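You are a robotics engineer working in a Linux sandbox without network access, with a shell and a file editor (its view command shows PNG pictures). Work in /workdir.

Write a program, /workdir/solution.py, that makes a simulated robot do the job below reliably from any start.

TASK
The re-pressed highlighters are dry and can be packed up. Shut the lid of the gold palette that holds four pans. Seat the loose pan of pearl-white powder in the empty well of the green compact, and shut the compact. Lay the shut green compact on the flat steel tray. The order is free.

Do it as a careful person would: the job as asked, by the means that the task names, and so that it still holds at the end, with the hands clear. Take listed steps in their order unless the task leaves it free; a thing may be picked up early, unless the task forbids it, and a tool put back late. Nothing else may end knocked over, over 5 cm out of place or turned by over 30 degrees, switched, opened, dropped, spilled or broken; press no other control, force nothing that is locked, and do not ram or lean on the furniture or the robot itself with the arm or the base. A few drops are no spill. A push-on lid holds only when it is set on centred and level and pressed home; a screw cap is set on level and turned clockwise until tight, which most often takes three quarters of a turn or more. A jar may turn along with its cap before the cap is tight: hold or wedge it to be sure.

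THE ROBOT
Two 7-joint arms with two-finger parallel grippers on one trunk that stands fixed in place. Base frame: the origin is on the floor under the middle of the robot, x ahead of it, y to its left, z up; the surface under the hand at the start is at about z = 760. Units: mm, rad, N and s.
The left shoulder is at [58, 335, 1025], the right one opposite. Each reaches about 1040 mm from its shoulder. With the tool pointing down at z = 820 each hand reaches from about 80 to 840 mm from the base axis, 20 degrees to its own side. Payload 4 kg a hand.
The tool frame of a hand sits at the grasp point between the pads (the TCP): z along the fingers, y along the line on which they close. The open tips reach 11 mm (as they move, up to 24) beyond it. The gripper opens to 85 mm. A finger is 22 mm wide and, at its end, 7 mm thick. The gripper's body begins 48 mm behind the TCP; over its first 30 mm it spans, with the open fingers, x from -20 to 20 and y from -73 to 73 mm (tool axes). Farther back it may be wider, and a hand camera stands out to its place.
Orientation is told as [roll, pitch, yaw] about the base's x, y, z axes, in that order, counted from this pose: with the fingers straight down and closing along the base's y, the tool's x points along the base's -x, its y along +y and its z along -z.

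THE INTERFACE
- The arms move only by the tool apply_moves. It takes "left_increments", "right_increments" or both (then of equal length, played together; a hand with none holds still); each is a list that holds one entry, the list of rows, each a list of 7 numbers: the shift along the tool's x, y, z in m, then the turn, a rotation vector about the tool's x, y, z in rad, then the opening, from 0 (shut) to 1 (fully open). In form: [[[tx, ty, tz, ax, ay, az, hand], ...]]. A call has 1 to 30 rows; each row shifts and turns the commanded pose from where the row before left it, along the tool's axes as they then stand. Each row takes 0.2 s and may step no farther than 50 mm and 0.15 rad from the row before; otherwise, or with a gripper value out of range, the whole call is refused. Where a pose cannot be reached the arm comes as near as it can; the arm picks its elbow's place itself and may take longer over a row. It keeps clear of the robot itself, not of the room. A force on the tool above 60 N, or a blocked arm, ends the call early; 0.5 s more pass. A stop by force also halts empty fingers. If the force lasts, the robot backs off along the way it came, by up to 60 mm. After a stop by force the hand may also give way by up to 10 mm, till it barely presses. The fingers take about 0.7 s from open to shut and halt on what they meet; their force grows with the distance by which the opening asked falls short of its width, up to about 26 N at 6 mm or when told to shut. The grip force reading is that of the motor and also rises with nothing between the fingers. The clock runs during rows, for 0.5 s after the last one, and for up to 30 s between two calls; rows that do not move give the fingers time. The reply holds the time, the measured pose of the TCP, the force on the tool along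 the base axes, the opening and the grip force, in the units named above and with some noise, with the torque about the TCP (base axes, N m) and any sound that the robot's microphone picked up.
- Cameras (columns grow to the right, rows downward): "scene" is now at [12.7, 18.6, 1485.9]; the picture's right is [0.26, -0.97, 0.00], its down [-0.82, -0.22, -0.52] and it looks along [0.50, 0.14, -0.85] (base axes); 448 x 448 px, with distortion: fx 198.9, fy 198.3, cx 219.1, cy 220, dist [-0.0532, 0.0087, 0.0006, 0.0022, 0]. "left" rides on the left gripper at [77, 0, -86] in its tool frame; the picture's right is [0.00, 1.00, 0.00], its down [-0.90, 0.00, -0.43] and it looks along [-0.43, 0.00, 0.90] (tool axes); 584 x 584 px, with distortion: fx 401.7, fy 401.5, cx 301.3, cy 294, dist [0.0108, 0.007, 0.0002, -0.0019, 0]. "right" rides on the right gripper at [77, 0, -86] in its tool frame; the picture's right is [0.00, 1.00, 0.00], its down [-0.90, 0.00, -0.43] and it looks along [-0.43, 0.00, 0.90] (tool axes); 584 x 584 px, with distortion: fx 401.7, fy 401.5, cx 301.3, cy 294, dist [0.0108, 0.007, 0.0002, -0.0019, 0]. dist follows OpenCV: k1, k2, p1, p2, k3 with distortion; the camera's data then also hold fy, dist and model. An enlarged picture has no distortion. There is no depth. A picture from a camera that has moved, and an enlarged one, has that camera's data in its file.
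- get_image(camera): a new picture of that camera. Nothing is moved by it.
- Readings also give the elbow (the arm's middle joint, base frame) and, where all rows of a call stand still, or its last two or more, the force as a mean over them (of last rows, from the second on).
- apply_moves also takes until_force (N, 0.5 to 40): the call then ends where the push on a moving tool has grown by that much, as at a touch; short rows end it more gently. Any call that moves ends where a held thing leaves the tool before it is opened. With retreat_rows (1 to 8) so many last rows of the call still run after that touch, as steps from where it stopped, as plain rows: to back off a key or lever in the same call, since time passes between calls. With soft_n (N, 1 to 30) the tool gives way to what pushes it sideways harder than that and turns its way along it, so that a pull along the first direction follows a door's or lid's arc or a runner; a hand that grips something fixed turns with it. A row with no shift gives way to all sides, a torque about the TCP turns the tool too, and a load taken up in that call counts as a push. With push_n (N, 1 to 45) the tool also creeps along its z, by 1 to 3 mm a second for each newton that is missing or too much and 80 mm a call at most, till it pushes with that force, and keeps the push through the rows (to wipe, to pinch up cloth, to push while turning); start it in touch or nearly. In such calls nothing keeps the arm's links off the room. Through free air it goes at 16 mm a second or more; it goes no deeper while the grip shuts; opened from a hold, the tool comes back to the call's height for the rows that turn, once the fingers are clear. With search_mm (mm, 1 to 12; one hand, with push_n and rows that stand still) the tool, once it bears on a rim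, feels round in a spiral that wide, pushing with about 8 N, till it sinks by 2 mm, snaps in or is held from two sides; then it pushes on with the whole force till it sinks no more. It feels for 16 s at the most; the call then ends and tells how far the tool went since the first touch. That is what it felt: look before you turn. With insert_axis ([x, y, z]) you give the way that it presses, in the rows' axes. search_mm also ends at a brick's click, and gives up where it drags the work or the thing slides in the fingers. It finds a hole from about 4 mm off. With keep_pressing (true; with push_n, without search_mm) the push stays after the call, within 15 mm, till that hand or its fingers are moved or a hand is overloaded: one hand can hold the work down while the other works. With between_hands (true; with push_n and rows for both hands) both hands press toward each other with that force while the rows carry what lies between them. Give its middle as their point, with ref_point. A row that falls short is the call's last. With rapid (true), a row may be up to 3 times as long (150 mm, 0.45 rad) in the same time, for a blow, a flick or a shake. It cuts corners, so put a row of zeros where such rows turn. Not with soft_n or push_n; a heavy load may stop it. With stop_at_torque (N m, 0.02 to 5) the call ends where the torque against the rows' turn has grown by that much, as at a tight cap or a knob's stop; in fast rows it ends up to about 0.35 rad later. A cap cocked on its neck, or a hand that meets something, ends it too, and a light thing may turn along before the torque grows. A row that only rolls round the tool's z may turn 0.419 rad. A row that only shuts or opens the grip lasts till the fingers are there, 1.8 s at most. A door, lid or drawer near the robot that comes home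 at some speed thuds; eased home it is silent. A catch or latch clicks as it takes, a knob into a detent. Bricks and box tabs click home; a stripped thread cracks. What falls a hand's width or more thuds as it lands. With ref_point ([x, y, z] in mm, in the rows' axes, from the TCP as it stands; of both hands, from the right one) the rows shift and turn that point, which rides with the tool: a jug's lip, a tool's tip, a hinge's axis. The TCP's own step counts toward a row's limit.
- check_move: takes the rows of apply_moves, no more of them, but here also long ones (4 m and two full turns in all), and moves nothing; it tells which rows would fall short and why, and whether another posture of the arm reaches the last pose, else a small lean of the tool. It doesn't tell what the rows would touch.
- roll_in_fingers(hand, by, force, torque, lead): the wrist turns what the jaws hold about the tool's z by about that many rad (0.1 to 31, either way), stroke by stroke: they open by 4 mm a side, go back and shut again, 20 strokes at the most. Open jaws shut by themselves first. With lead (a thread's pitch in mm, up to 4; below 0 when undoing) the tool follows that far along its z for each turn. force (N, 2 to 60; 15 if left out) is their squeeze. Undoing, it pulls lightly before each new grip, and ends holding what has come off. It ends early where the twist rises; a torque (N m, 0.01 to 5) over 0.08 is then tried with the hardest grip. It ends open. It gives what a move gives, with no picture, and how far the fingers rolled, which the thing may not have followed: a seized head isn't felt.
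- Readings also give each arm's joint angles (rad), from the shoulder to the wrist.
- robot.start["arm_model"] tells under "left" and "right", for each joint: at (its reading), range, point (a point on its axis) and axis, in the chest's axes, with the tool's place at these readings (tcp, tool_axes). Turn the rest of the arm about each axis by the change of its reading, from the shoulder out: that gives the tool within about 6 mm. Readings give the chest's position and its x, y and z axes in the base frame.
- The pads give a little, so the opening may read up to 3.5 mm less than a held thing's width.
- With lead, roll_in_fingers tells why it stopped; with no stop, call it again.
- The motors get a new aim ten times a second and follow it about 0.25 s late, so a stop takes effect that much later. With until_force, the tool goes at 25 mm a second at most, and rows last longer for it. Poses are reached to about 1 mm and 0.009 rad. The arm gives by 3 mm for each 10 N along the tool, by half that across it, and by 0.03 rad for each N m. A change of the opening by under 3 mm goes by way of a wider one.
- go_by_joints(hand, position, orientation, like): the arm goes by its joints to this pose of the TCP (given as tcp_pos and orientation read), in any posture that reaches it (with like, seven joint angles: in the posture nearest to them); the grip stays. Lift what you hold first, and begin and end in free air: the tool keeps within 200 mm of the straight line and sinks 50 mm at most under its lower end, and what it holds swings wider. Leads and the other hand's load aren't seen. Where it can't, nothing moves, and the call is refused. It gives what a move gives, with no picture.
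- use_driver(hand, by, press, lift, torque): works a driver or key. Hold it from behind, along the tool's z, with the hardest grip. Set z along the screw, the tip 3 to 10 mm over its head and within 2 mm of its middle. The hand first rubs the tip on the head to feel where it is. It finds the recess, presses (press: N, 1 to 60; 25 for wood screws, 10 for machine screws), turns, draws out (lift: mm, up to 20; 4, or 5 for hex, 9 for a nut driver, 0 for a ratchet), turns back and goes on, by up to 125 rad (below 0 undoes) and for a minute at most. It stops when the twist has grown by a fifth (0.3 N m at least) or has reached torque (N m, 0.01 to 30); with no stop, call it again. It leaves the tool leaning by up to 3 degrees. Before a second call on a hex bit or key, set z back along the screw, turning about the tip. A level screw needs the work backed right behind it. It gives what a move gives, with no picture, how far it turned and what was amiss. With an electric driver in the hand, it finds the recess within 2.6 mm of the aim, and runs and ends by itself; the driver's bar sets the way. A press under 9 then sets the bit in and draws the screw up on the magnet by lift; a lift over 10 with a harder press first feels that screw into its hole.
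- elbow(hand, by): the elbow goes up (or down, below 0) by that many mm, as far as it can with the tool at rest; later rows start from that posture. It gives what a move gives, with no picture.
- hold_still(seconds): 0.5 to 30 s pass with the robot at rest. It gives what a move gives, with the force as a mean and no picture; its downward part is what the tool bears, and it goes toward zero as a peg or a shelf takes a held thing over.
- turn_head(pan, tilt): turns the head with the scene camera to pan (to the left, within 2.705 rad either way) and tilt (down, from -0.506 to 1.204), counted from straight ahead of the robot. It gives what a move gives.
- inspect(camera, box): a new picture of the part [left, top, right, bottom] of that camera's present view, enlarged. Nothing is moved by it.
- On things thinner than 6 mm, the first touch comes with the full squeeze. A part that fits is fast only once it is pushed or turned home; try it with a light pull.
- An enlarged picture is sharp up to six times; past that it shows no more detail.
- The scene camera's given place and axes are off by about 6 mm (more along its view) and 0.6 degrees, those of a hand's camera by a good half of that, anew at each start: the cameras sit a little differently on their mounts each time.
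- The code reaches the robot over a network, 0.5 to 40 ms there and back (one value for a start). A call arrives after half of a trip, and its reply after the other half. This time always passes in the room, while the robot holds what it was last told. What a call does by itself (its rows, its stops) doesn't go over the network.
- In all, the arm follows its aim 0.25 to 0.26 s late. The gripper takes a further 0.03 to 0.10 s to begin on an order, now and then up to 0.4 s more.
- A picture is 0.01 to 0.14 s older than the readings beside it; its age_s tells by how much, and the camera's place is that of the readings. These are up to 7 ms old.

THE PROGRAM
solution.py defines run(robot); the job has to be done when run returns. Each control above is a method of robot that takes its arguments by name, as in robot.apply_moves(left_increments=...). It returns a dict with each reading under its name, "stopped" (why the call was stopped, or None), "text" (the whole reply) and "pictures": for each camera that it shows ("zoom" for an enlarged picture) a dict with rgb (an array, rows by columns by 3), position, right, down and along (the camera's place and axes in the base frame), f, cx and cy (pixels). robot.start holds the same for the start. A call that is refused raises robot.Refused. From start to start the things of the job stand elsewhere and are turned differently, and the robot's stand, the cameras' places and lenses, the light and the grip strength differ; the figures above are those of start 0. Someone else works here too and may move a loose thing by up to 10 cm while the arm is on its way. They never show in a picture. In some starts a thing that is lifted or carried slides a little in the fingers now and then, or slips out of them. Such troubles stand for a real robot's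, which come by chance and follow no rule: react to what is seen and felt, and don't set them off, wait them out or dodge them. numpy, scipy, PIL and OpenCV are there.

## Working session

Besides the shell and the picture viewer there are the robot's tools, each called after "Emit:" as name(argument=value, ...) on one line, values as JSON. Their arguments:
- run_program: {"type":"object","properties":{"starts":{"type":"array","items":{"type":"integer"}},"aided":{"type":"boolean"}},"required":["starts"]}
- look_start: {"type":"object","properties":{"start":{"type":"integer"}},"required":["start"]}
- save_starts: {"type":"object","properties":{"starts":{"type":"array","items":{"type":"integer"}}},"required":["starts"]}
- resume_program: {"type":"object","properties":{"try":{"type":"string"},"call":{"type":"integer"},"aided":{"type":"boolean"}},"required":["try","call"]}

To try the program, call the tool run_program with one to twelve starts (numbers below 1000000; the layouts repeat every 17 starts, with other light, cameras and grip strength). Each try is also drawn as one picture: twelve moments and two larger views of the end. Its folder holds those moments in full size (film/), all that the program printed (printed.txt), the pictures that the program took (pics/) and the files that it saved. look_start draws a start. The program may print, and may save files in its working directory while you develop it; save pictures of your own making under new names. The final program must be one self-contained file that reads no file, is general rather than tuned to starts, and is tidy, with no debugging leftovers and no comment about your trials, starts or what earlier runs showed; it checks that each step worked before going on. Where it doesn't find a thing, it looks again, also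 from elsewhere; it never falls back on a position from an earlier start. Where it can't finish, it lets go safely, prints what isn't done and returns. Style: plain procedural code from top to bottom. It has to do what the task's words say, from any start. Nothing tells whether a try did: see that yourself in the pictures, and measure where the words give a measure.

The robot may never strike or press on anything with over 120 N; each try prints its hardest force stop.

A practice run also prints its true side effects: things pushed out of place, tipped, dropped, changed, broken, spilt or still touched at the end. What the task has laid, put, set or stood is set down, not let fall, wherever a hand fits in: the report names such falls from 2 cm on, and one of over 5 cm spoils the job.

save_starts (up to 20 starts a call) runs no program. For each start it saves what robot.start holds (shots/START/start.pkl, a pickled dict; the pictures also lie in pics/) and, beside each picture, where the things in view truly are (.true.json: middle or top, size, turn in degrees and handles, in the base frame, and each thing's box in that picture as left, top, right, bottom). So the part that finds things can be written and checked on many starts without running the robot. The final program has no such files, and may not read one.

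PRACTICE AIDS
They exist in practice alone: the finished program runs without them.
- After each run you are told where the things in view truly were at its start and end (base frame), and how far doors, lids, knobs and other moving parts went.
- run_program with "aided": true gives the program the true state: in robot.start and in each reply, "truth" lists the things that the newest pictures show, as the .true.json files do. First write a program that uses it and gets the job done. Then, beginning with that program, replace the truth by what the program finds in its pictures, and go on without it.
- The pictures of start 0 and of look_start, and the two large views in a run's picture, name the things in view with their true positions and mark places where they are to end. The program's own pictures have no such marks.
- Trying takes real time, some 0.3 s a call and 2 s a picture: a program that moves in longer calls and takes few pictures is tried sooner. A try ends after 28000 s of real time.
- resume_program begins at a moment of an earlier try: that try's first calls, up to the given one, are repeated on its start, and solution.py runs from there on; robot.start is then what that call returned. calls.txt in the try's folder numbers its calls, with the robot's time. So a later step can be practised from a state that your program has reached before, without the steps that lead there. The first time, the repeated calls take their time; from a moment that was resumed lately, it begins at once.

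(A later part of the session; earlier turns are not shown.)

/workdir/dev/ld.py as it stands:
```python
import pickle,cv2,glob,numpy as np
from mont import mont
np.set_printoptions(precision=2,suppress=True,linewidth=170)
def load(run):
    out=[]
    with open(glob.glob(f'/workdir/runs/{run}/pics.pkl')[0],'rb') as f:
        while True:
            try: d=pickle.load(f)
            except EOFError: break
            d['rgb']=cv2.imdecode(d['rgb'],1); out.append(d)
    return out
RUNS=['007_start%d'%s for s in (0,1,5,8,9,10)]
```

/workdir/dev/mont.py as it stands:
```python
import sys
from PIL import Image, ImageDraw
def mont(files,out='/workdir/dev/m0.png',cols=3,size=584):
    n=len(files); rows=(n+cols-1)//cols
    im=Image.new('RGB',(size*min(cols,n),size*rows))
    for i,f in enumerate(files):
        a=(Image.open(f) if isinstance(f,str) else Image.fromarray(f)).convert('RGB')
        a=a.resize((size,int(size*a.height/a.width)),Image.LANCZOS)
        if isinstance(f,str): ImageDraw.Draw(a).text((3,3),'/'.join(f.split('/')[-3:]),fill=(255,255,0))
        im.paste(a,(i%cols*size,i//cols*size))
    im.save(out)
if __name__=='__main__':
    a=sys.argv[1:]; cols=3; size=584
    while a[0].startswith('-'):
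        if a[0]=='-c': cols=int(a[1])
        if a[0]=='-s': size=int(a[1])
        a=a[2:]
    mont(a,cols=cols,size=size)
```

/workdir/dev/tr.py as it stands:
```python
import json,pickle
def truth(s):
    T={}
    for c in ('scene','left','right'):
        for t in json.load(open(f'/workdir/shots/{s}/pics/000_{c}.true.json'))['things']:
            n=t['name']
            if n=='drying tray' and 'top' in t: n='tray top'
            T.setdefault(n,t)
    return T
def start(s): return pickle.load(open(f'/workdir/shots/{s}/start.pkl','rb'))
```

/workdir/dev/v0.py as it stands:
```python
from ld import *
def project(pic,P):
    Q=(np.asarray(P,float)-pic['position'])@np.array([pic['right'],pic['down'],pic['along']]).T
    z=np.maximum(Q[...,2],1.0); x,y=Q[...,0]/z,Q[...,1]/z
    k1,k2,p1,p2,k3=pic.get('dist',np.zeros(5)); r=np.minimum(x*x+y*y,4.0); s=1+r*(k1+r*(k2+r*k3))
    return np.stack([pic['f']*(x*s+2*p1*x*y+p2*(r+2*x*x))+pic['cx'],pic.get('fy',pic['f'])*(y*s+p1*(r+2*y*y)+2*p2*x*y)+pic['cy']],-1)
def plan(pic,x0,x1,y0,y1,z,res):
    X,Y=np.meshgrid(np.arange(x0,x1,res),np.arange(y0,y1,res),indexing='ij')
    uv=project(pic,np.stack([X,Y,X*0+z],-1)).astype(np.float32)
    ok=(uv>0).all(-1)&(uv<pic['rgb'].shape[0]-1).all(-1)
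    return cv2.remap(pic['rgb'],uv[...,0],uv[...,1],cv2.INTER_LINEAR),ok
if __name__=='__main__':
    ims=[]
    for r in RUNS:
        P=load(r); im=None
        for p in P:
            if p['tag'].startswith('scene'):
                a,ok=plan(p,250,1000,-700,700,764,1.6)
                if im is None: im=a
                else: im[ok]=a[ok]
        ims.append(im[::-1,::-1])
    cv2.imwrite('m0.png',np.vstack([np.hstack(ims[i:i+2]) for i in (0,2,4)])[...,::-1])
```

View /workdir/dev/m0.png

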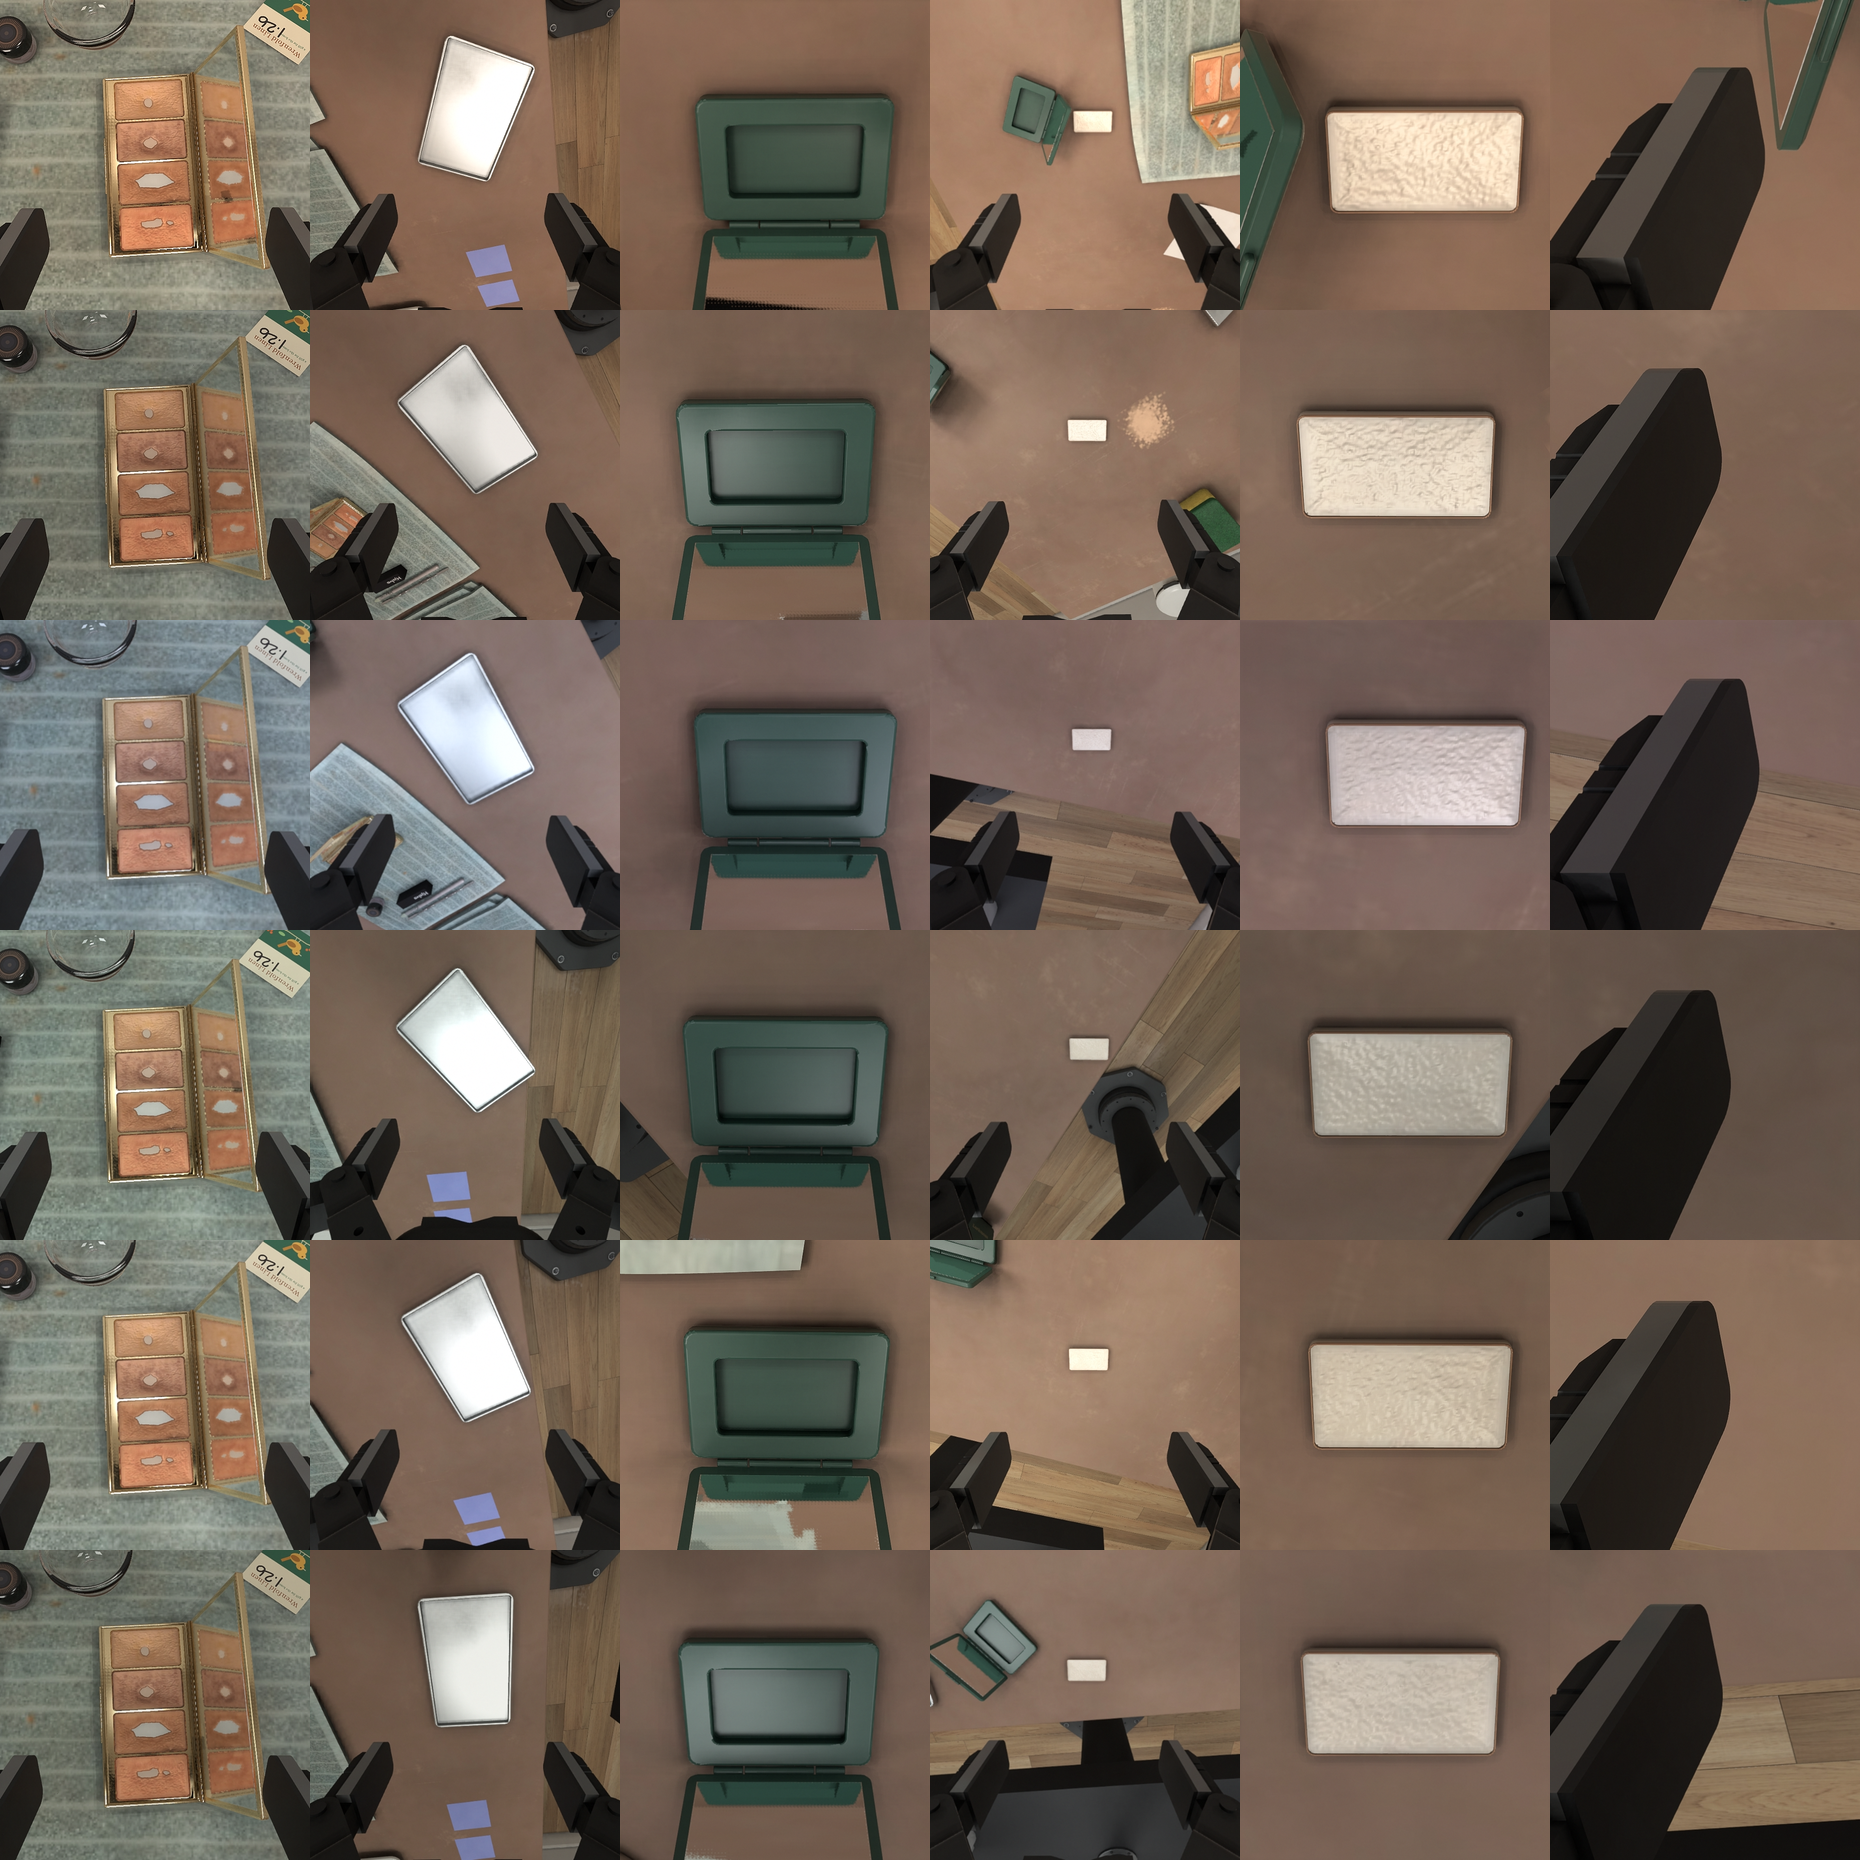

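```bash
cd /workdir/dev; cat > t2.py <<'E'
from v0 import *
from tr import *
def feats(rgb,ref):
    L=np.log(rgb.astype(np.float32)+6)-ref
    return L.mean(-1),L[...,1]-L[...,0],L[...,2]-L[...,1]
rows=[]
for r in RUNS:
    P=load(r); im=None
    for p in P:
        if p['tag'].startswith('scene'):
            a,ok=plan(p,330,960,-660,500,764,2)
            if im is None: im=a
            else: im[ok]=a[ok]
    ref=np.median(np.log(im[30:140].reshape(-1,3)+6.),0)
    b,c,bl=feats(im,ref)
    T=truth(int(r.split('start')[1])); o=np.array(T['palette lid']['pivot'][:2])-[789,24]
    def at(p):
        i,j=int((p[0]-330)/2),int((p[1]+660)/2); return np.array([np.median(f[i-2:i+3,j-2:j+3]) for f in (b,c,bl)])
    print(r,np.exp(ref)-6,'pan',at(T['pearl highlighter pan']['centre']),'comp',at(T['powder compact']['centre']),'tray',at(T['drying tray']['centre']),'towel',at(o+[700,100]),'paper',at(o+[773,-205]),'spill',at(o+[690,-420]),'sponge',at(o+[715,-610]))
    rows.append(np.hstack([np.clip(128+f*s,0,255)[::-1,::-1] for f,s in ((b,128),(c,200),(bl,300))]))
cv2.imwrite('m0.png',np.vstack(rows[:3]))
for r in RUNS:
    P=load(r)
    p=[p for p in P if p['tag']=='pan high'][0]; ref=np.median(np.log(p['rgb'][100:330,150:430].reshape(-1,3)+6.),0)
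    out=[]
    for p in P:
        if p['tag'] in('panz','compz','pan high'):
            ref2=np.median(np.log(p['rgb'][20:120,150:430].reshape(-1,3)+6.),0)
            b,c,bl=feats(p['rgb'],ref); b-=(ref2-ref).mean()
            T=p['truth']; c0=np.array(T['pearl highlighter pan' if 'pan' in p['tag'] else 'powder compact']['centre'])+[0,0,3]
            j,i=project(p,c0).astype(int); k=3 if p['tag']=='pan high' else 30
            out.append(p['tag'][:4]+str(np.array([np.median(f[i-k:i+k,j-k:j+k]) for f in (b,c,bl)])))
    print(*out)
E
python3 t2.py
```

```text
007_start0 [149. 117.  96.] pan [-0.08 -0.02 -0.02] comp [-0.3   0.49  0.05] tray [0.44 0.21 0.14] towel [0.3  0.28 0.1 ] paper [0.59 0.18 0.13] spill [ 0.29  0.01 -0.05] sponge [nan nan nan]
007_start1 [119.  97.  83.] pan [-0.14  0.01 -0.01] comp [-0.66  0.55  0.04] tray [0.49 0.21 0.13] towel [0.23 0.27 0.08] paper [0.6  0.19 0.14] spill [ 0.32  0.01 -0.06] sponge [nan nan nan]
007_start5 [119.  97.  89.] pan [0.41 0.15 0.05] comp [-0.48  0.54  0.04] tray [0.49 0.22 0.13] towel [0.22 0.28 0.09] paper [0.59 0.19 0.12] spill [ 0.39  0.02 -0.05] sponge [nan nan nan]
007_start8 [114.  93.  78.] pan [-0.03 -0.01  0.  ] comp [-0.29  0.43  0.08] tray [0.42 0.21 0.14] towel [0.26 0.27 0.09] paper [0.6  0.18 0.13] spill [-0.03 -0.02 -0.01] sponge [-0.85  0.64 -0.4 ]
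007_start9 [133. 106.  89.] pan [0.47 0.14 0.07] comp [-0.52  0.47  0.04] tray [0.45 0.21 0.14] towel [0.21 0.27 0.09] paper [0.59 0.19 0.14] spill [ 0.36  0.01 -0.05] sponge [nan nan nan]
007_start10 [133. 101.  84.] pan [0.53 0.14 0.07] comp [-0.36  0.47  0.06] tray [0.42 0.22 0.14] towel [0.25 0.29 0.09] paper [0.6  0.19 0.13] spill [ 0.39  0.01 -0.05] sponge [-0.56  0.68 -0.2 ]
comp[-0.34  0.43  0.05] comp[-0.    0.32  0.1 ] comp[-0.15  0.39  0.07] pan [0.53 0.24 0.1 ] panz[0.69 0.15 0.08] panz[0.65 0.13 0.07] panz[0.66 0.15 0.08]
comp[-0.03  0.35  0.09] comp[0.17 0.32 0.1 ] comp[-0.11  0.4   0.07] pan [0.77 0.18 0.09] panz[0.75 0.14 0.07] panz[0.67 0.14 0.07] panz[0.66 0.14 0.07]
comp[-0.25  0.42  0.07] comp[-0.08  0.35  0.08] comp[0.18 0.42 0.06] pan [0.69 0.16 0.06] panz[0.74 0.15 0.06] panz[0.71 0.15 0.06] panz[0.56 0.14 0.05]
comp[-0.07  0.35  0.09] comp[-0.23  0.37  0.08] comp[0.24 0.31 0.11] pan [0.62 0.15 0.07] panz[0.61 0.14 0.07] panz[0.74 0.14 0.07] panz[0.74 0.14 0.07]
comp[-0.28  0.42  0.06] comp[0.18 0.29 0.11] comp[-0.11  0.44  0.05] pan [0.62 0.19 0.1 ] panz[0.69 0.13 0.07] panz[0.73 0.14 0.08] panz[0.63 0.12 0.07]
comp[0.21 0.31 0.1 ] comp[-0.2   0.38  0.07] comp[-0.03  0.41  0.06] pan [0.59 0.16 0.07] panz[0.67 0.14 0.06] panz[0.67 0.14 0.06] panz[0.58 0.14 0.06]
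numpy/_core/fromnumeric.py:3860: RuntimeWarning: Mean of empty slice.
  return _methods._mean(a, axis=axis, dtype=dtype,
numpy/_core/_methods.py:144: RuntimeWarning: invalid value encountered in scalar divide
  ret = ret.dtype.type(ret / rcount)
[ WARN:0@2.258] global loadsave.cpp:1063 imwrite_ Unsupported depth image for selected encoder is fallbacked to CV_8U.
```

View /workdir/dev/m0.png

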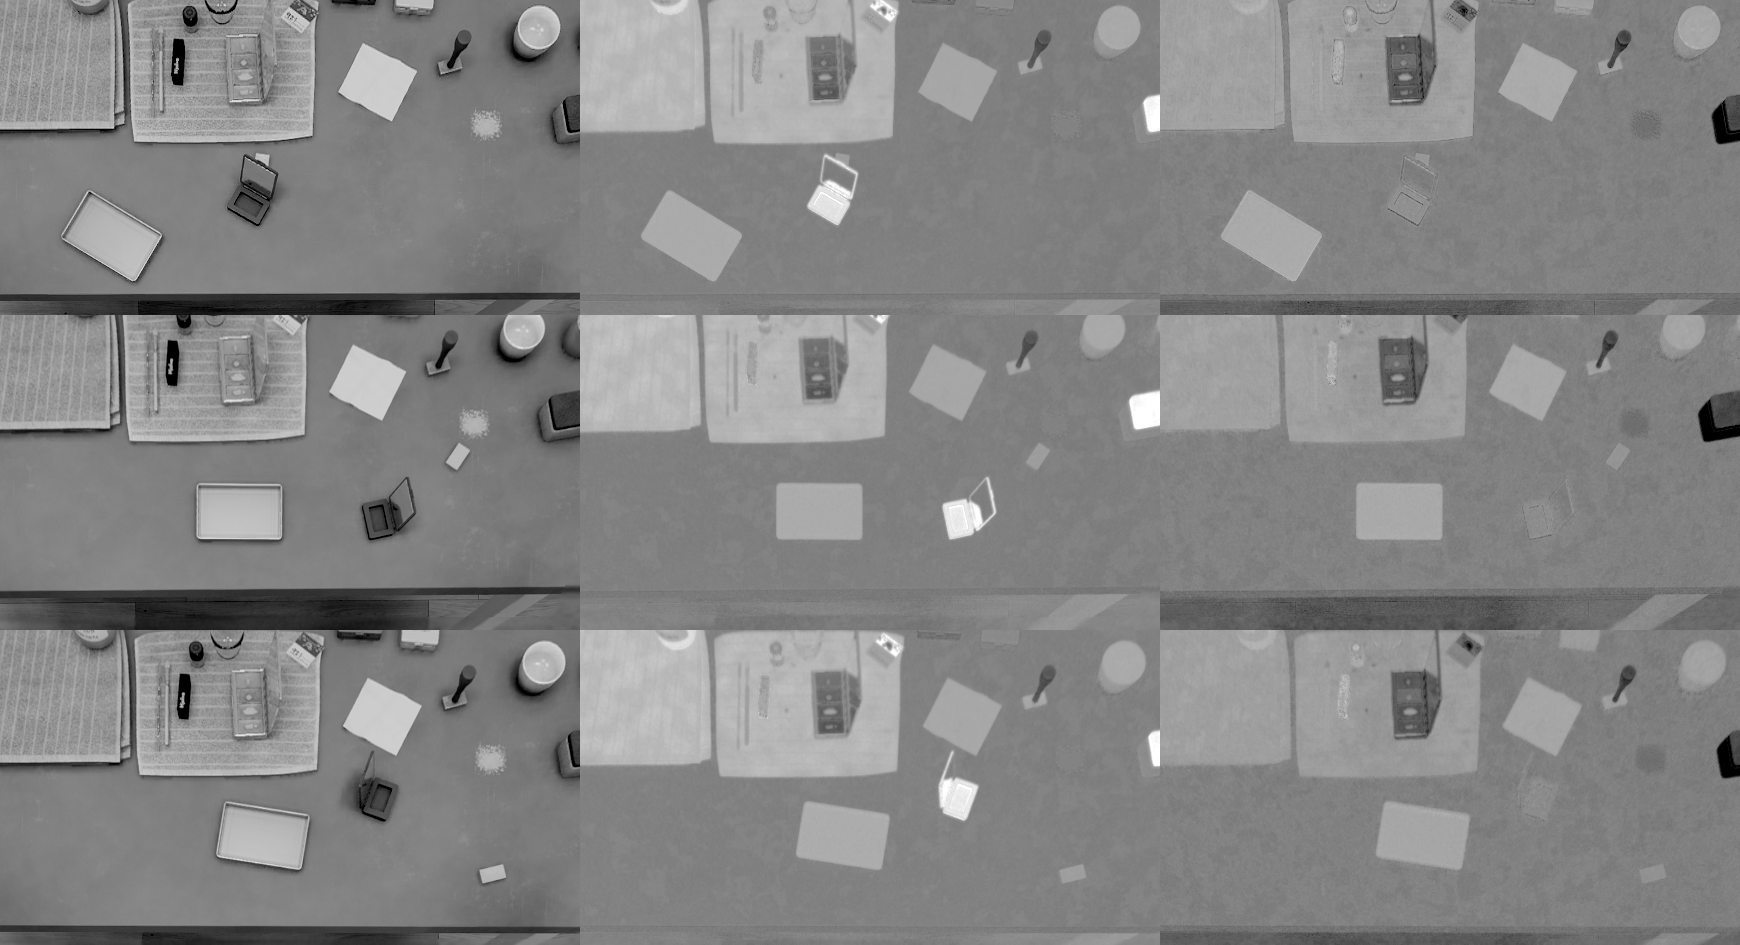

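```bash
cd /workdir/dev; cat > p0_head.py <<'E'
"""Packs up the highlighters: shuts the gold palette, seats the pearl pan in the green
compact, shuts the compact and lays it on the steel tray.

Lengths are in mm, angles in rad, places in the base frame. A thing's place is an array
(x, y, z of its foot, yaw). In its own frame y runs along its long side and x points at
its hinge, so a hand with the same yaw closes along the long side and has its camera in
front of the lid.
"""
import cv2
import numpy as np
from scipy.optimize import least_squares
from scipy.spatial.transform import Rotation

TABLE = 760.0
UP = np.array([0.0, 0.0, 1.0])
SIDE = {"left": 1, "right": -1}
OPEN = 85.3

# size: the body's x, y, z. hinge: its x and z. lid: its length and thickness.
# foot: how far above the table the thing stands. sure: the score that counts as found.
THINGS = {
    "pan": {"size": (28, 49, 4), "foot": 0, "sure": 0.6},
    "tray": {"size": (110, 170, 8), "foot": 0, "sure": 0.6},
    "compact": {"size": (50, 72, 8), "foot": 0, "sure": 0.55,
                "hinge": (26.5, 8), "lid": (51.5, 5.2), "open": 1.92},
    "palette": {"size": (66, 127, 8), "foot": 5, "sure": 0.5,
                "hinge": (33, 8), "lid": (66, 5.5), "open": 1.83},
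}

ARM = {}      # each arm's geometry
NOW = {}      # the newest readings, and the sounds heard
AIM = {}      # each hand's commanded position, axes and opening
TINT = {}     # the colour of the bare table in each camera
MOUNT = {}    # each hand camera's shift and turn on its mount
WHERE = {}    # where each thing was last seen
LID = {}      # each lid's angle when it was last seen
MAP = {}      # the head camera's plan of the table


# ---------------------------------------------------------------- geometry

def turn(vector):
    return cv2.Rodrigues(np.asarray(vector, float))[0]


def wrap(angle):
    return (angle + np.pi) % (2 * np.pi) - np.pi


def heading(yaw):
    return np.array([np.cos(yaw), np.sin(yaw), 0.0])


def downward(yaw, lean=0.0, toward=0.0):
    """Tool axes with the fingers down, their tips swung by lean in the direction toward."""
    return turn(heading(toward - np.pi / 2) * lean) @ turn(UP * yaw) @ np.diag([-1.0, 1.0, -1.0])


def to_world(place, points):
    return np.asarray(points, float) @ turn(UP * place[3]).T + place[:3]


def to_local(place, points):
    return (np.asarray(points, float) - place[:3]) @ turn(UP * place[3])


def distance(a, b):
    return float(np.hypot(a[0] - b[0], a[1] - b[1]))


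def corners(xs, ys, zs):
    return np.array([[x, y, z] for x in xs for y in ys for z in zs], float)


def on_lid(name, angle, points):
    """Points given as (from the hinge, along it, out of the inner face) in the thing's frame."""
    x, z = THINGS[name]["hinge"]
    c, s = np.cos(angle), np.sin(angle)
    return np.asarray(points, float) @ np.array([[-c, 0, s], [0, 1, 0], [s, 0, c]]) + [x, 0, z]


def tip_reach(gap):
    """How far the fingertips stand out beyond the TCP at this opening."""
    return np.sqrt(57.15 ** 2 - (gap / 2 - 6.4) ** 2) - 33.0


E
cat > p1_vis.py <<'E'
# ---------------------------------------------------------------- finding things in pictures

def project(picture, points):
    q = (np.asarray(points, float) - picture["position"]) @ picture["axes"]
    depth = np.maximum(q[..., 2], 1.0)
    x, y = q[..., 0] / depth, q[..., 1] / depth
    k1, k2, p1, p2, k3 = picture.get("dist", np.zeros(5))
    r = np.minimum(x * x + y * y, 4.0)
    bend = 1 + r * (k1 + r * (k2 + r * k3))
    u = x * bend + 2 * p1 * x * y + p2 * (r + 2 * x * x)
    v = y * bend + p1 * (r + 2 * y * y) + 2 * p2 * x * y
    return np.stack([picture["f"] * u + picture["cx"],
                     picture.get("fy", picture["f"]) * v + picture["cy"]], -1)


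def remounted(picture, mount):
    """The picture with its camera shifted and turned, in its own axes, by mount."""
    return dict(picture, position=picture["position"] + picture["axes"] @ mount[:3],
                axes=picture["axes"] @ turn(mount[3:]))


def sample(image, uv):
    uv = np.clip(uv, -1e4, 1e4).astype(np.float32)
    return cv2.remap(image, uv[..., 0], uv[..., 1], cv2.INTER_LINEAR, borderMode=cv2.BORDER_REPLICATE)


def visible(picture, points):
    """Which points lie in the picture, hidden neither by the fingers nor by what they hold."""
    uv = project(picture, points)
    seen = (uv > 1).all(-1) & (uv < np.array(picture["rgb"].shape[1::-1]) - 2).all(-1)
    if "tool" in picture:
        position, axes = picture["tool"]
        eye = (picture["position"] - position) @ axes
        ray = (points - picture["position"]) @ axes
        tips = eye + ray * ((tip_reach(picture["gap"]) - eye[2]) / np.maximum(ray[..., 2:], 1.0))
        x, y = tips[..., 0], abs(tips[..., 1])
        y_at_pads = y * np.minimum(1.0, (eye[0] + 11) / np.maximum(eye[0] - x, 1.0))
        seen &= (x > 12.5) | ((y_at_pads < picture["gap"] / 2 - 0.5) & (x > -65))
    if "held" in picture:
        cover = np.zeros(picture["rgb"].shape[:2], np.uint8)
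        cv2.fillConvexPoly(cover, cv2.convexHull(project(picture, picture["held"]).astype(np.int32)), 1)
        seen &= sample(cover, uv.reshape(len(uv), -1, 2)).reshape(seen.shape) == 0
    return seen


def shades(rgb, tint):
    """Brightness, green over red and blue over green, as logarithms; the table's colour is zero."""
    light = np.log(rgb.astype(np.float32) + 6)
    return (light.mean(-1), light[..., 1] - light[..., 0] - np.float32(tint[0]),
            light[..., 2] - light[..., 1] - np.float32(tint[1]))


def plan_view(pictures, middle, half, scale, z=TABLE + 4):
    """Pictures from one camera place, laid flat on the level z: rows run along x, columns along y."""
    origin = np.asarray(middle[:2], float) - half
    counts = (2 * np.broadcast_to(half, 2) / scale).astype(int)
    x, y = np.meshgrid(origin[0] + scale * np.arange(counts[0]),
                       origin[1] + scale * np.arange(counts[1]), indexing="ij")
    points = np.stack([x, y, np.full_like(x, z)], -1)
    rgb, seen = np.zeros(points.shape, np.uint8), np.zeros(x.shape, bool)
    for picture in pictures:
        shown = visible(picture, points)
        rgb[shown] = sample(cv2.GaussianBlur(picture["rgb"], (0, 0), 0.7), project(picture, points))[shown]
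        seen |= shown
    bright, cool, blue = shades(rgb, TINT.get(pictures[0]["camera"], (0, 0)))
    bare = seen & (abs(cool) < 0.07) & (abs(blue) < 0.06)
    if seen.any():
        bright -= np.median(bright[bare if bare.sum() > 0.05 * seen.sum() else seen])
    return {"origin": origin, "scale": scale, "z": z, "eye": pictures[0]["position"],
            "seen": seen, "bare": bare, "bright": bright, "cool": cool, "blue": blue}


def learn_tint(pictures):
    """Takes the table's colour from the strip of it that lies in front of the robot."""
    TINT.pop(pictures[0]["camera"], None)
    view = plan_view(pictures, (530, 0), np.array([100, 600]), 3)
    warm = view["seen"] & (view["cool"] < -0.08)
    if warm.sum() > 300:
        TINT[pictures[0]["camera"]] = (np.median(view["cool"][warm]), np.median(view["blue"][warm]))


def ramp(values, zero, one):
    return np.clip((values - zero) / (one - zero), 0, 1)


def likeness(view, name):
    """How much each spot of a plan view has the thing's colour: 1 yes, -1 no, 0 unseen."""
    bright, cool, blue = view["bright"], view["cool"], view["blue"]
    if name == "compact":
        like = ramp(cool - 0.1 * np.maximum(bright, 0), 0.21, 0.31) * ramp(blue, -0.15, -0.05)
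    elif name == "pan":
        like = ramp(cool, 0.03, 0.09) * ramp(cool, 0.34, 0.27) * ramp(bright, 0.05, 0.25) * ramp(blue, -0.02, 0.02)
    elif name == "tray":
        like = ramp(cool, 0.06, 0.12) * ramp(blue, 0.02, 0.07) * ramp(blue, 0.45, 0.3) * ramp(bright, -0.7, -0.3)
        like *= 1 - 0.6 * ramp(cool - blue, 0.12, 0.17) * ramp(bright, 0.55, 0.4)
    else:
        like = ramp(blue, 0.0, -0.07) * ramp(cool, 0.33, 0.23)
    return ((2 * like - 1) * view["seen"]).astype(np.float32)


def stencil(view, name, place, lid, half):
    """The thing's silhouette on the plan as weights: inside +, a band round it -, the mirror 0."""
    thing, eye, scale = THINGS[name], view["eye"], view["scale"]
    depth, width, height = thing["size"]

    def filled(points):
        p = to_world(place, points)
        flat = eye[:2] + (p[:, :2] - eye[:2]) * (eye[2] - view["z"]) / (eye[2] - p[:, 2:])
        cells = ((flat - place[:2]) / scale + half)[:, ::-1]
        mask = np.zeros((2 * half + 1, 2 * half + 1), np.uint8)
        return cv2.fillConvexPoly(mask, cv2.convexHull((cells * 16).astype(np.int32)), 1, shift=4)

    body = filled(corners((-depth / 2, depth / 2), (-width / 2, width / 2), (0, height)))
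    whole, mirror = body, 0
    if "lid" in thing:
        length, thick = thing["lid"]
        whole = body | filled(on_lid(name, lid, corners((1, length), (-width / 2, width / 2), (0, thick))))
        foot, outward = to_world(place, on_lid(name, lid, [[0, 0, 0], [0, 0, 1]]))
        if (eye - foot) @ (outward - foot) < 0:
            mirror = filled(on_lid(name, lid, corners((4, length - 4), (3 - width / 2, width / 2 - 3), (0,))))
    inside = whole & (1 - mirror)
    reach = int(round(7 / scale))
    band = cv2.dilate(whole, cv2.getStructuringElement(cv2.MORPH_ELLIPSE, (2 * reach + 1,) * 2)) - whole
    return (inside / max(inside.sum(), 1) - band / max(band.sum(), 1)).astype(np.float32) / 2


def best_match(view, like, name, place, yaws, lids, reach):
    """The best (score, place, lid angle) within reach of a place, among these yaws and lid angles."""
    scale = view["scale"]
    half = int((np.hypot(*THINGS[name]["size"][:2]) / 2 + (85 if "lid" in THINGS[name] else 15)) / scale)
    slack = int(np.ceil(reach / scale))
    cell = np.round((place[:2] - view["origin"]) / scale)
    shift = np.float32([[1, 0, half + slack - cell[1]], [0, 1, half + slack - cell[0]]])
    patch = cv2.warpAffine(like, shift, (2 * (half + slack) + 1,) * 2, flags=cv2.INTER_NEAREST)
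    best = (-1.0, place, lids[0])
    for lid in lids:
        for yaw in yaws:
            weights = stencil(view, name, np.r_[place[:3], yaw], lid, half)
            _, score, _, (column, row) = cv2.minMaxLoc(cv2.matchTemplate(patch, weights, cv2.TM_CCORR))
            if score > best[0]:
                xy = view["origin"] + (cell + (row - slack, column - slack)) * scale
                best = (score, np.r_[xy, place[2], wrap(yaw)], lid)
    return best


def detect(view, name, lids=None):
    """Searches a plan view for a thing and gives the best (score, place, lid angle)."""
    thing, scale = THINGS[name], view["scale"]
    lids = lids or ((thing["open"], 1.1, 0.0) if "lid" in thing else (0.0,))
    like = likeness(view, name)
    size = np.sqrt(thing["size"][0] * thing["size"][1])
    mass = np.maximum(like, 0)
    peaks = (cv2.blur(mass, (int(0.8 * size / scale),) * 2)
             - 0.8 * cv2.blur(mass, (int(2.2 * size / scale),) * 2))
    yaws = np.arange(0, (2 if "lid" in thing else 1) * np.pi - 0.01, np.pi / 15)
    best = (-1.0, None, 0.0)
    for _ in range(8 if name == "pan" else 3):
        _, strength, _, (column, row) = cv2.minMaxLoc(peaks)
        if strength < 0.1:
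            break
        cv2.circle(peaks, (column, row), int(size / scale), 0, -1)
        seed = np.r_[view["origin"] + np.array([row, column]) * scale, TABLE + thing["foot"], 0]
        for lid in lids:
            found = best_match(view, like, name, seed, yaws, (lid,), 0.7 * size)
            if found[0] < max(0.25, best[0] - 0.2):
                continue
            for step in (0.07, 0.025):
                _, place, lid = found
                near_lids = lid + step * np.array([0, -4, -2, 2, 4]) if lid > 0 else (0.0,)
                found = best_match(view, like, name, place, place[3] + step * np.arange(-2, 3), near_lids, 10)
            best = max(best, found, key=lambda match: match[0])
    return best


E
cat > ld2.py <<'E'
from ld import *
import time
exec(open('/workdir/dev/p0_head.py').read()+open('/workdir/dev/p1_vis.py').read())
def conv(p):
    p=dict(p); p['axes']=np.array([p['right'],p['down'],p['along']]).T; p['camera']=p['hand']
    if 'tcp' in p: p['tool']=p['tcp']
    return p
NM={'pan':'pearl highlighter pan','tray':'drying tray','compact':'powder compact','palette':'highlighter palette'}
def true_place(T,n):
    if n=='palette':
        pv=T['palette lid']['pivot']; return np.array([pv[0]-1.5,pv[1]+33,765,np.radians(-87)])
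    t=T[NM[n]]; return np.array([*t['centre'][:2],760,wrap(np.radians(t['yaw']+90))])
def err(n,pl,T):
    if pl is None: return None
    t=true_place(T,n); d=pl-t; d[3]=np.degrees(wrap(d[3]) if n in('compact','palette') else wrap(2*d[3])/2)
    return np.round(d[[0,1,3]],1)
E
cat > t3.py <<'E'
from ld2 import *
for r in RUNS:
    P=[conv(p) for p in load(r)]; T=P[-1]['truth']
    sc=[p for p in P if p['camera']=='scene']; learn_tint(sc)
    v=plan_view(sc,(640,0),np.array([340,700]),2.0)
    print(r)
    for n in THINGS:
        t0=time.time(); s,pl,lid=detect(v,n); print('  scene',n,round(s,2),err(n,pl,T),round(lid,2),round(time.time()-t0,1),end=';')
    print()
    learn_tint([[p for p in P if p['tag']=='tray'][0]]); learn_tint([[p for p in P if p['tag']=='comp high'][0]])
    for p in P:
        n={'pal':'palette','tra':'tray','com':'compact','pan':'pan'}.get(p['tag'][:3])
        if n and 'dist' in p:
            v=plan_view([p],true_place(T,n),220,1.5)
            t0=time.time(); s,pl,lid=detect(v,n); print('  ',p['tag'],round(s,2),err(n,pl,T),round(lid,2),round(time.time()-t0,1),end=';')
    print()
E
python3 t3.py
```

```text
007_start0
  scene pan 0.55 [361. 355.  86.] 0.0 0.1;  scene tray 0.96 [17.   8.   0.4] 0.0 0.1;  scene compact 0.87 [20.   0.   0.6] 1.87 0.5;  scene palette 0.84 [24.5  3.   0.4] 1.83 0.6;
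   pal high 0.83 [-1.  -2.5  0.4] 1.78 0.7;   pal low 0.8 [-1.  -2.5  0.4] 1.78 0.7;   tray 0.97 [-2.5  0.5  0.4] 0.0 0.1;   tray 0.97 [-1.   0.5  0.4] 0.0 0.1;   comp high 0.87 [2.  0.5 0.6] 1.87 0.7;   comp low 0.86 [ 3.5  0.5 -0.6] 1.87 0.5;   comp side 0.78 [  8.  -14.5  88.9] 1.97 0.6;   comp side 0.88 [ 2.  -4.   0.6] 1.87 0.5;   pan high 0.87 [ 2.  -1.   0.6] 0.0 0.1;   pan low 0.86 [ 2.  -2.5  0.6] 0.0 0.1;
007_start1
  scene pan 0.82 [ 7.  16.   2.6] 0.0 0.1;  scene tray 0.96 [ 6. 14.  1.] 0.0 0.1;  scene compact 0.84 [ 7.  13.  -0.8] 1.87 0.5;  scene palette 0.78 [ 2.5 17.  -1. ] 1.83 0.6;
   pal high 0.83 [-1.   0.5 -1. ] 1.83 0.7;   pal low 0.8 [ 0.5  0.5 -1. ] 1.83 0.7;   tray 0.97 [-1.  2.  1.] 0.0 0.1;   tray 0.97 [-1.  2.  1.] 0.0 0.1;   comp high 0.86 [-4.  -1.  -0.8] 1.92 0.5;   comp low 0.86 [-4.  -1.  -0.6] 1.92 0.6;   comp side 0.85 [-1.   3.5  0.6] 1.92 0.9;   comp side 0.89 [0.5 2.  0.6] 1.87 0.4;   pan high 0.9 [-4.   3.5  2.9] 0.0 0.0;   pan low 0.86 [-4.   2.   1.1] 0.0 0.0;
007_start5
  scene pan 0.82 [ 10. -15.   2.] 0.0 0.1;  scene tray 0.92 [15.  -6.  -0.4] 0.0 0.1;  scene compact 0.87 [ 15.  -11.    0.9] 1.92 0.4;  scene palette 0.85 [16.5 -7.  -1. ] 1.83 0.7;
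   pal high 0.85 [-1.   0.5 -1. ] 1.83 0.7;   pal low 0.82 [-1.   0.5 -1. ] 1.83 0.7;   tray 0.81 [ 0.5  2.  -0.4] 0.0 0.2;   tray 0.69 [ 0.5  2.  -0.4] 0.0 0.1;   comp high 0.87 [-2.5  0.5  0.9] 1.87 0.6;   comp low 0.9 [-2.5  0.5  0.6] 1.97 0.6;   comp side 0.86 [-1.  -2.5 -0.6] 1.92 0.8;   comp side 0.9 [ 0.5 -2.5 -0.6] 1.92 0.7;   pan high 0.9 [ 2.  -2.5  2. ] 0.0 0.0;   pan low 0.87 [ 2.  -2.5  2. ] 0.0 0.0;
007_start8
  scene pan 0.88 [ 20.  -23.    1.4] 0.0 0.1;  scene tray 0.91 [12.  -4.   1.4] 0.0 0.1;  scene compact 0.9 [ 14.  -11.    0.4] 1.92 0.6;  scene palette 0.74 [24.5 -5.   1.9] 1.83 0.7;
   pal high 0.78 [   2.   -34.  -178.4] 1.92 0.9;   pal low 0.8 [ 3.5 -1.  -1. ] 1.78 0.9;   tray 0.94 [ 2. -1.  0.] 0.0 0.1;   tray 0.92 [-1.   2.  -1.4] 0.0 0.1;   comp high 0.9 [ 0.5  2.  -1. ] 1.97 0.7;   comp low 0.88 [ 0.5  0.5 -1. ] 2.01 0.7;   comp side 0.81 [ 2.   0.5 -2.4] 1.38 1.1;   comp side 0.87 [ 2.  -1.   0.4] 1.92 0.3;   pan high 0.9 [ 2. -1. -0.] 0.0 0.0;   pan low 0.9 [ 2. -1. -0.] 0.0 0.0;
007_start9
  scene pan 0.77 [ 2.   8.  -0.6] 0.0 0.1;  scene tray 0.95 [ 2.  11.   0.4] 0.0 0.1;  scene compact 0.62 [ 2. 10. -6.] 1.88 0.6;  scene palette 0.81 [ 2.5 11.  -1. ] 1.83 0.7;
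   pal high 0.82 [ 2.   0.5 -1. ] 1.83 0.9;   pal low 0.78 [ 2.  -2.5  0.4] 1.78 0.9;   tray 0.97 [-1.  -1.   0.4] 0.0 0.1;   tray 0.96 [-1. -1. -1.] 0.0 0.1;   comp high 0.9 [ 0.5  0.5 -2. ] 1.92 0.6;   comp low 0.88 [0.5 0.5 0.8] 1.15 0.8;   comp side 0.72 [ -25.   -1. -178.] 2.06 0.7;   comp side 0.91 [-2.5 -1.  -2. ] 1.92 0.8;   pan high 0.91 [0.5 2.  0.9] 0.0 0.0;   pan low 0.91 [0.5 0.5 0.9] 0.0 0.0;
007_start10
  scene pan 0.87 [13. -2. -3.] 0.0 0.1;  scene tray 0.97 [18.  6. -0.] 0.0 0.1;  scene compact 0.91 [15.   1.  -0.4] 1.92 0.5;  scene palette 0.83 [22.5 -5.  -1. ] 1.83 0.6;
   pal high 0.85 [ 2.  2. -1.] 1.83 0.7;   pal low 0.82 [ 0.5  2.  -1. ] 1.83 0.7;   tray 0.96 [ 2. -1. -0.] 0.0 0.1;   tray 0.97 [ 2.   0.5 -0. ] 0.0 0.1;   comp high 0.82 [ 3.5  2.  -0.4] 1.92 0.6;   comp low 0.79 [ 2.   2.  -0.4] 1.92 0.8;   comp side 0.81 [-13.    6.5 -89.9] 1.97 0.7;   comp side 0.88 [-4.   3.5 -0.4] 1.92 0.3;   pan high 0.89 [2.  3.5 5. ] 0.0 0.1;   pan low 0.88 [0.5 3.5 5. ] 0.0 0.0;
```

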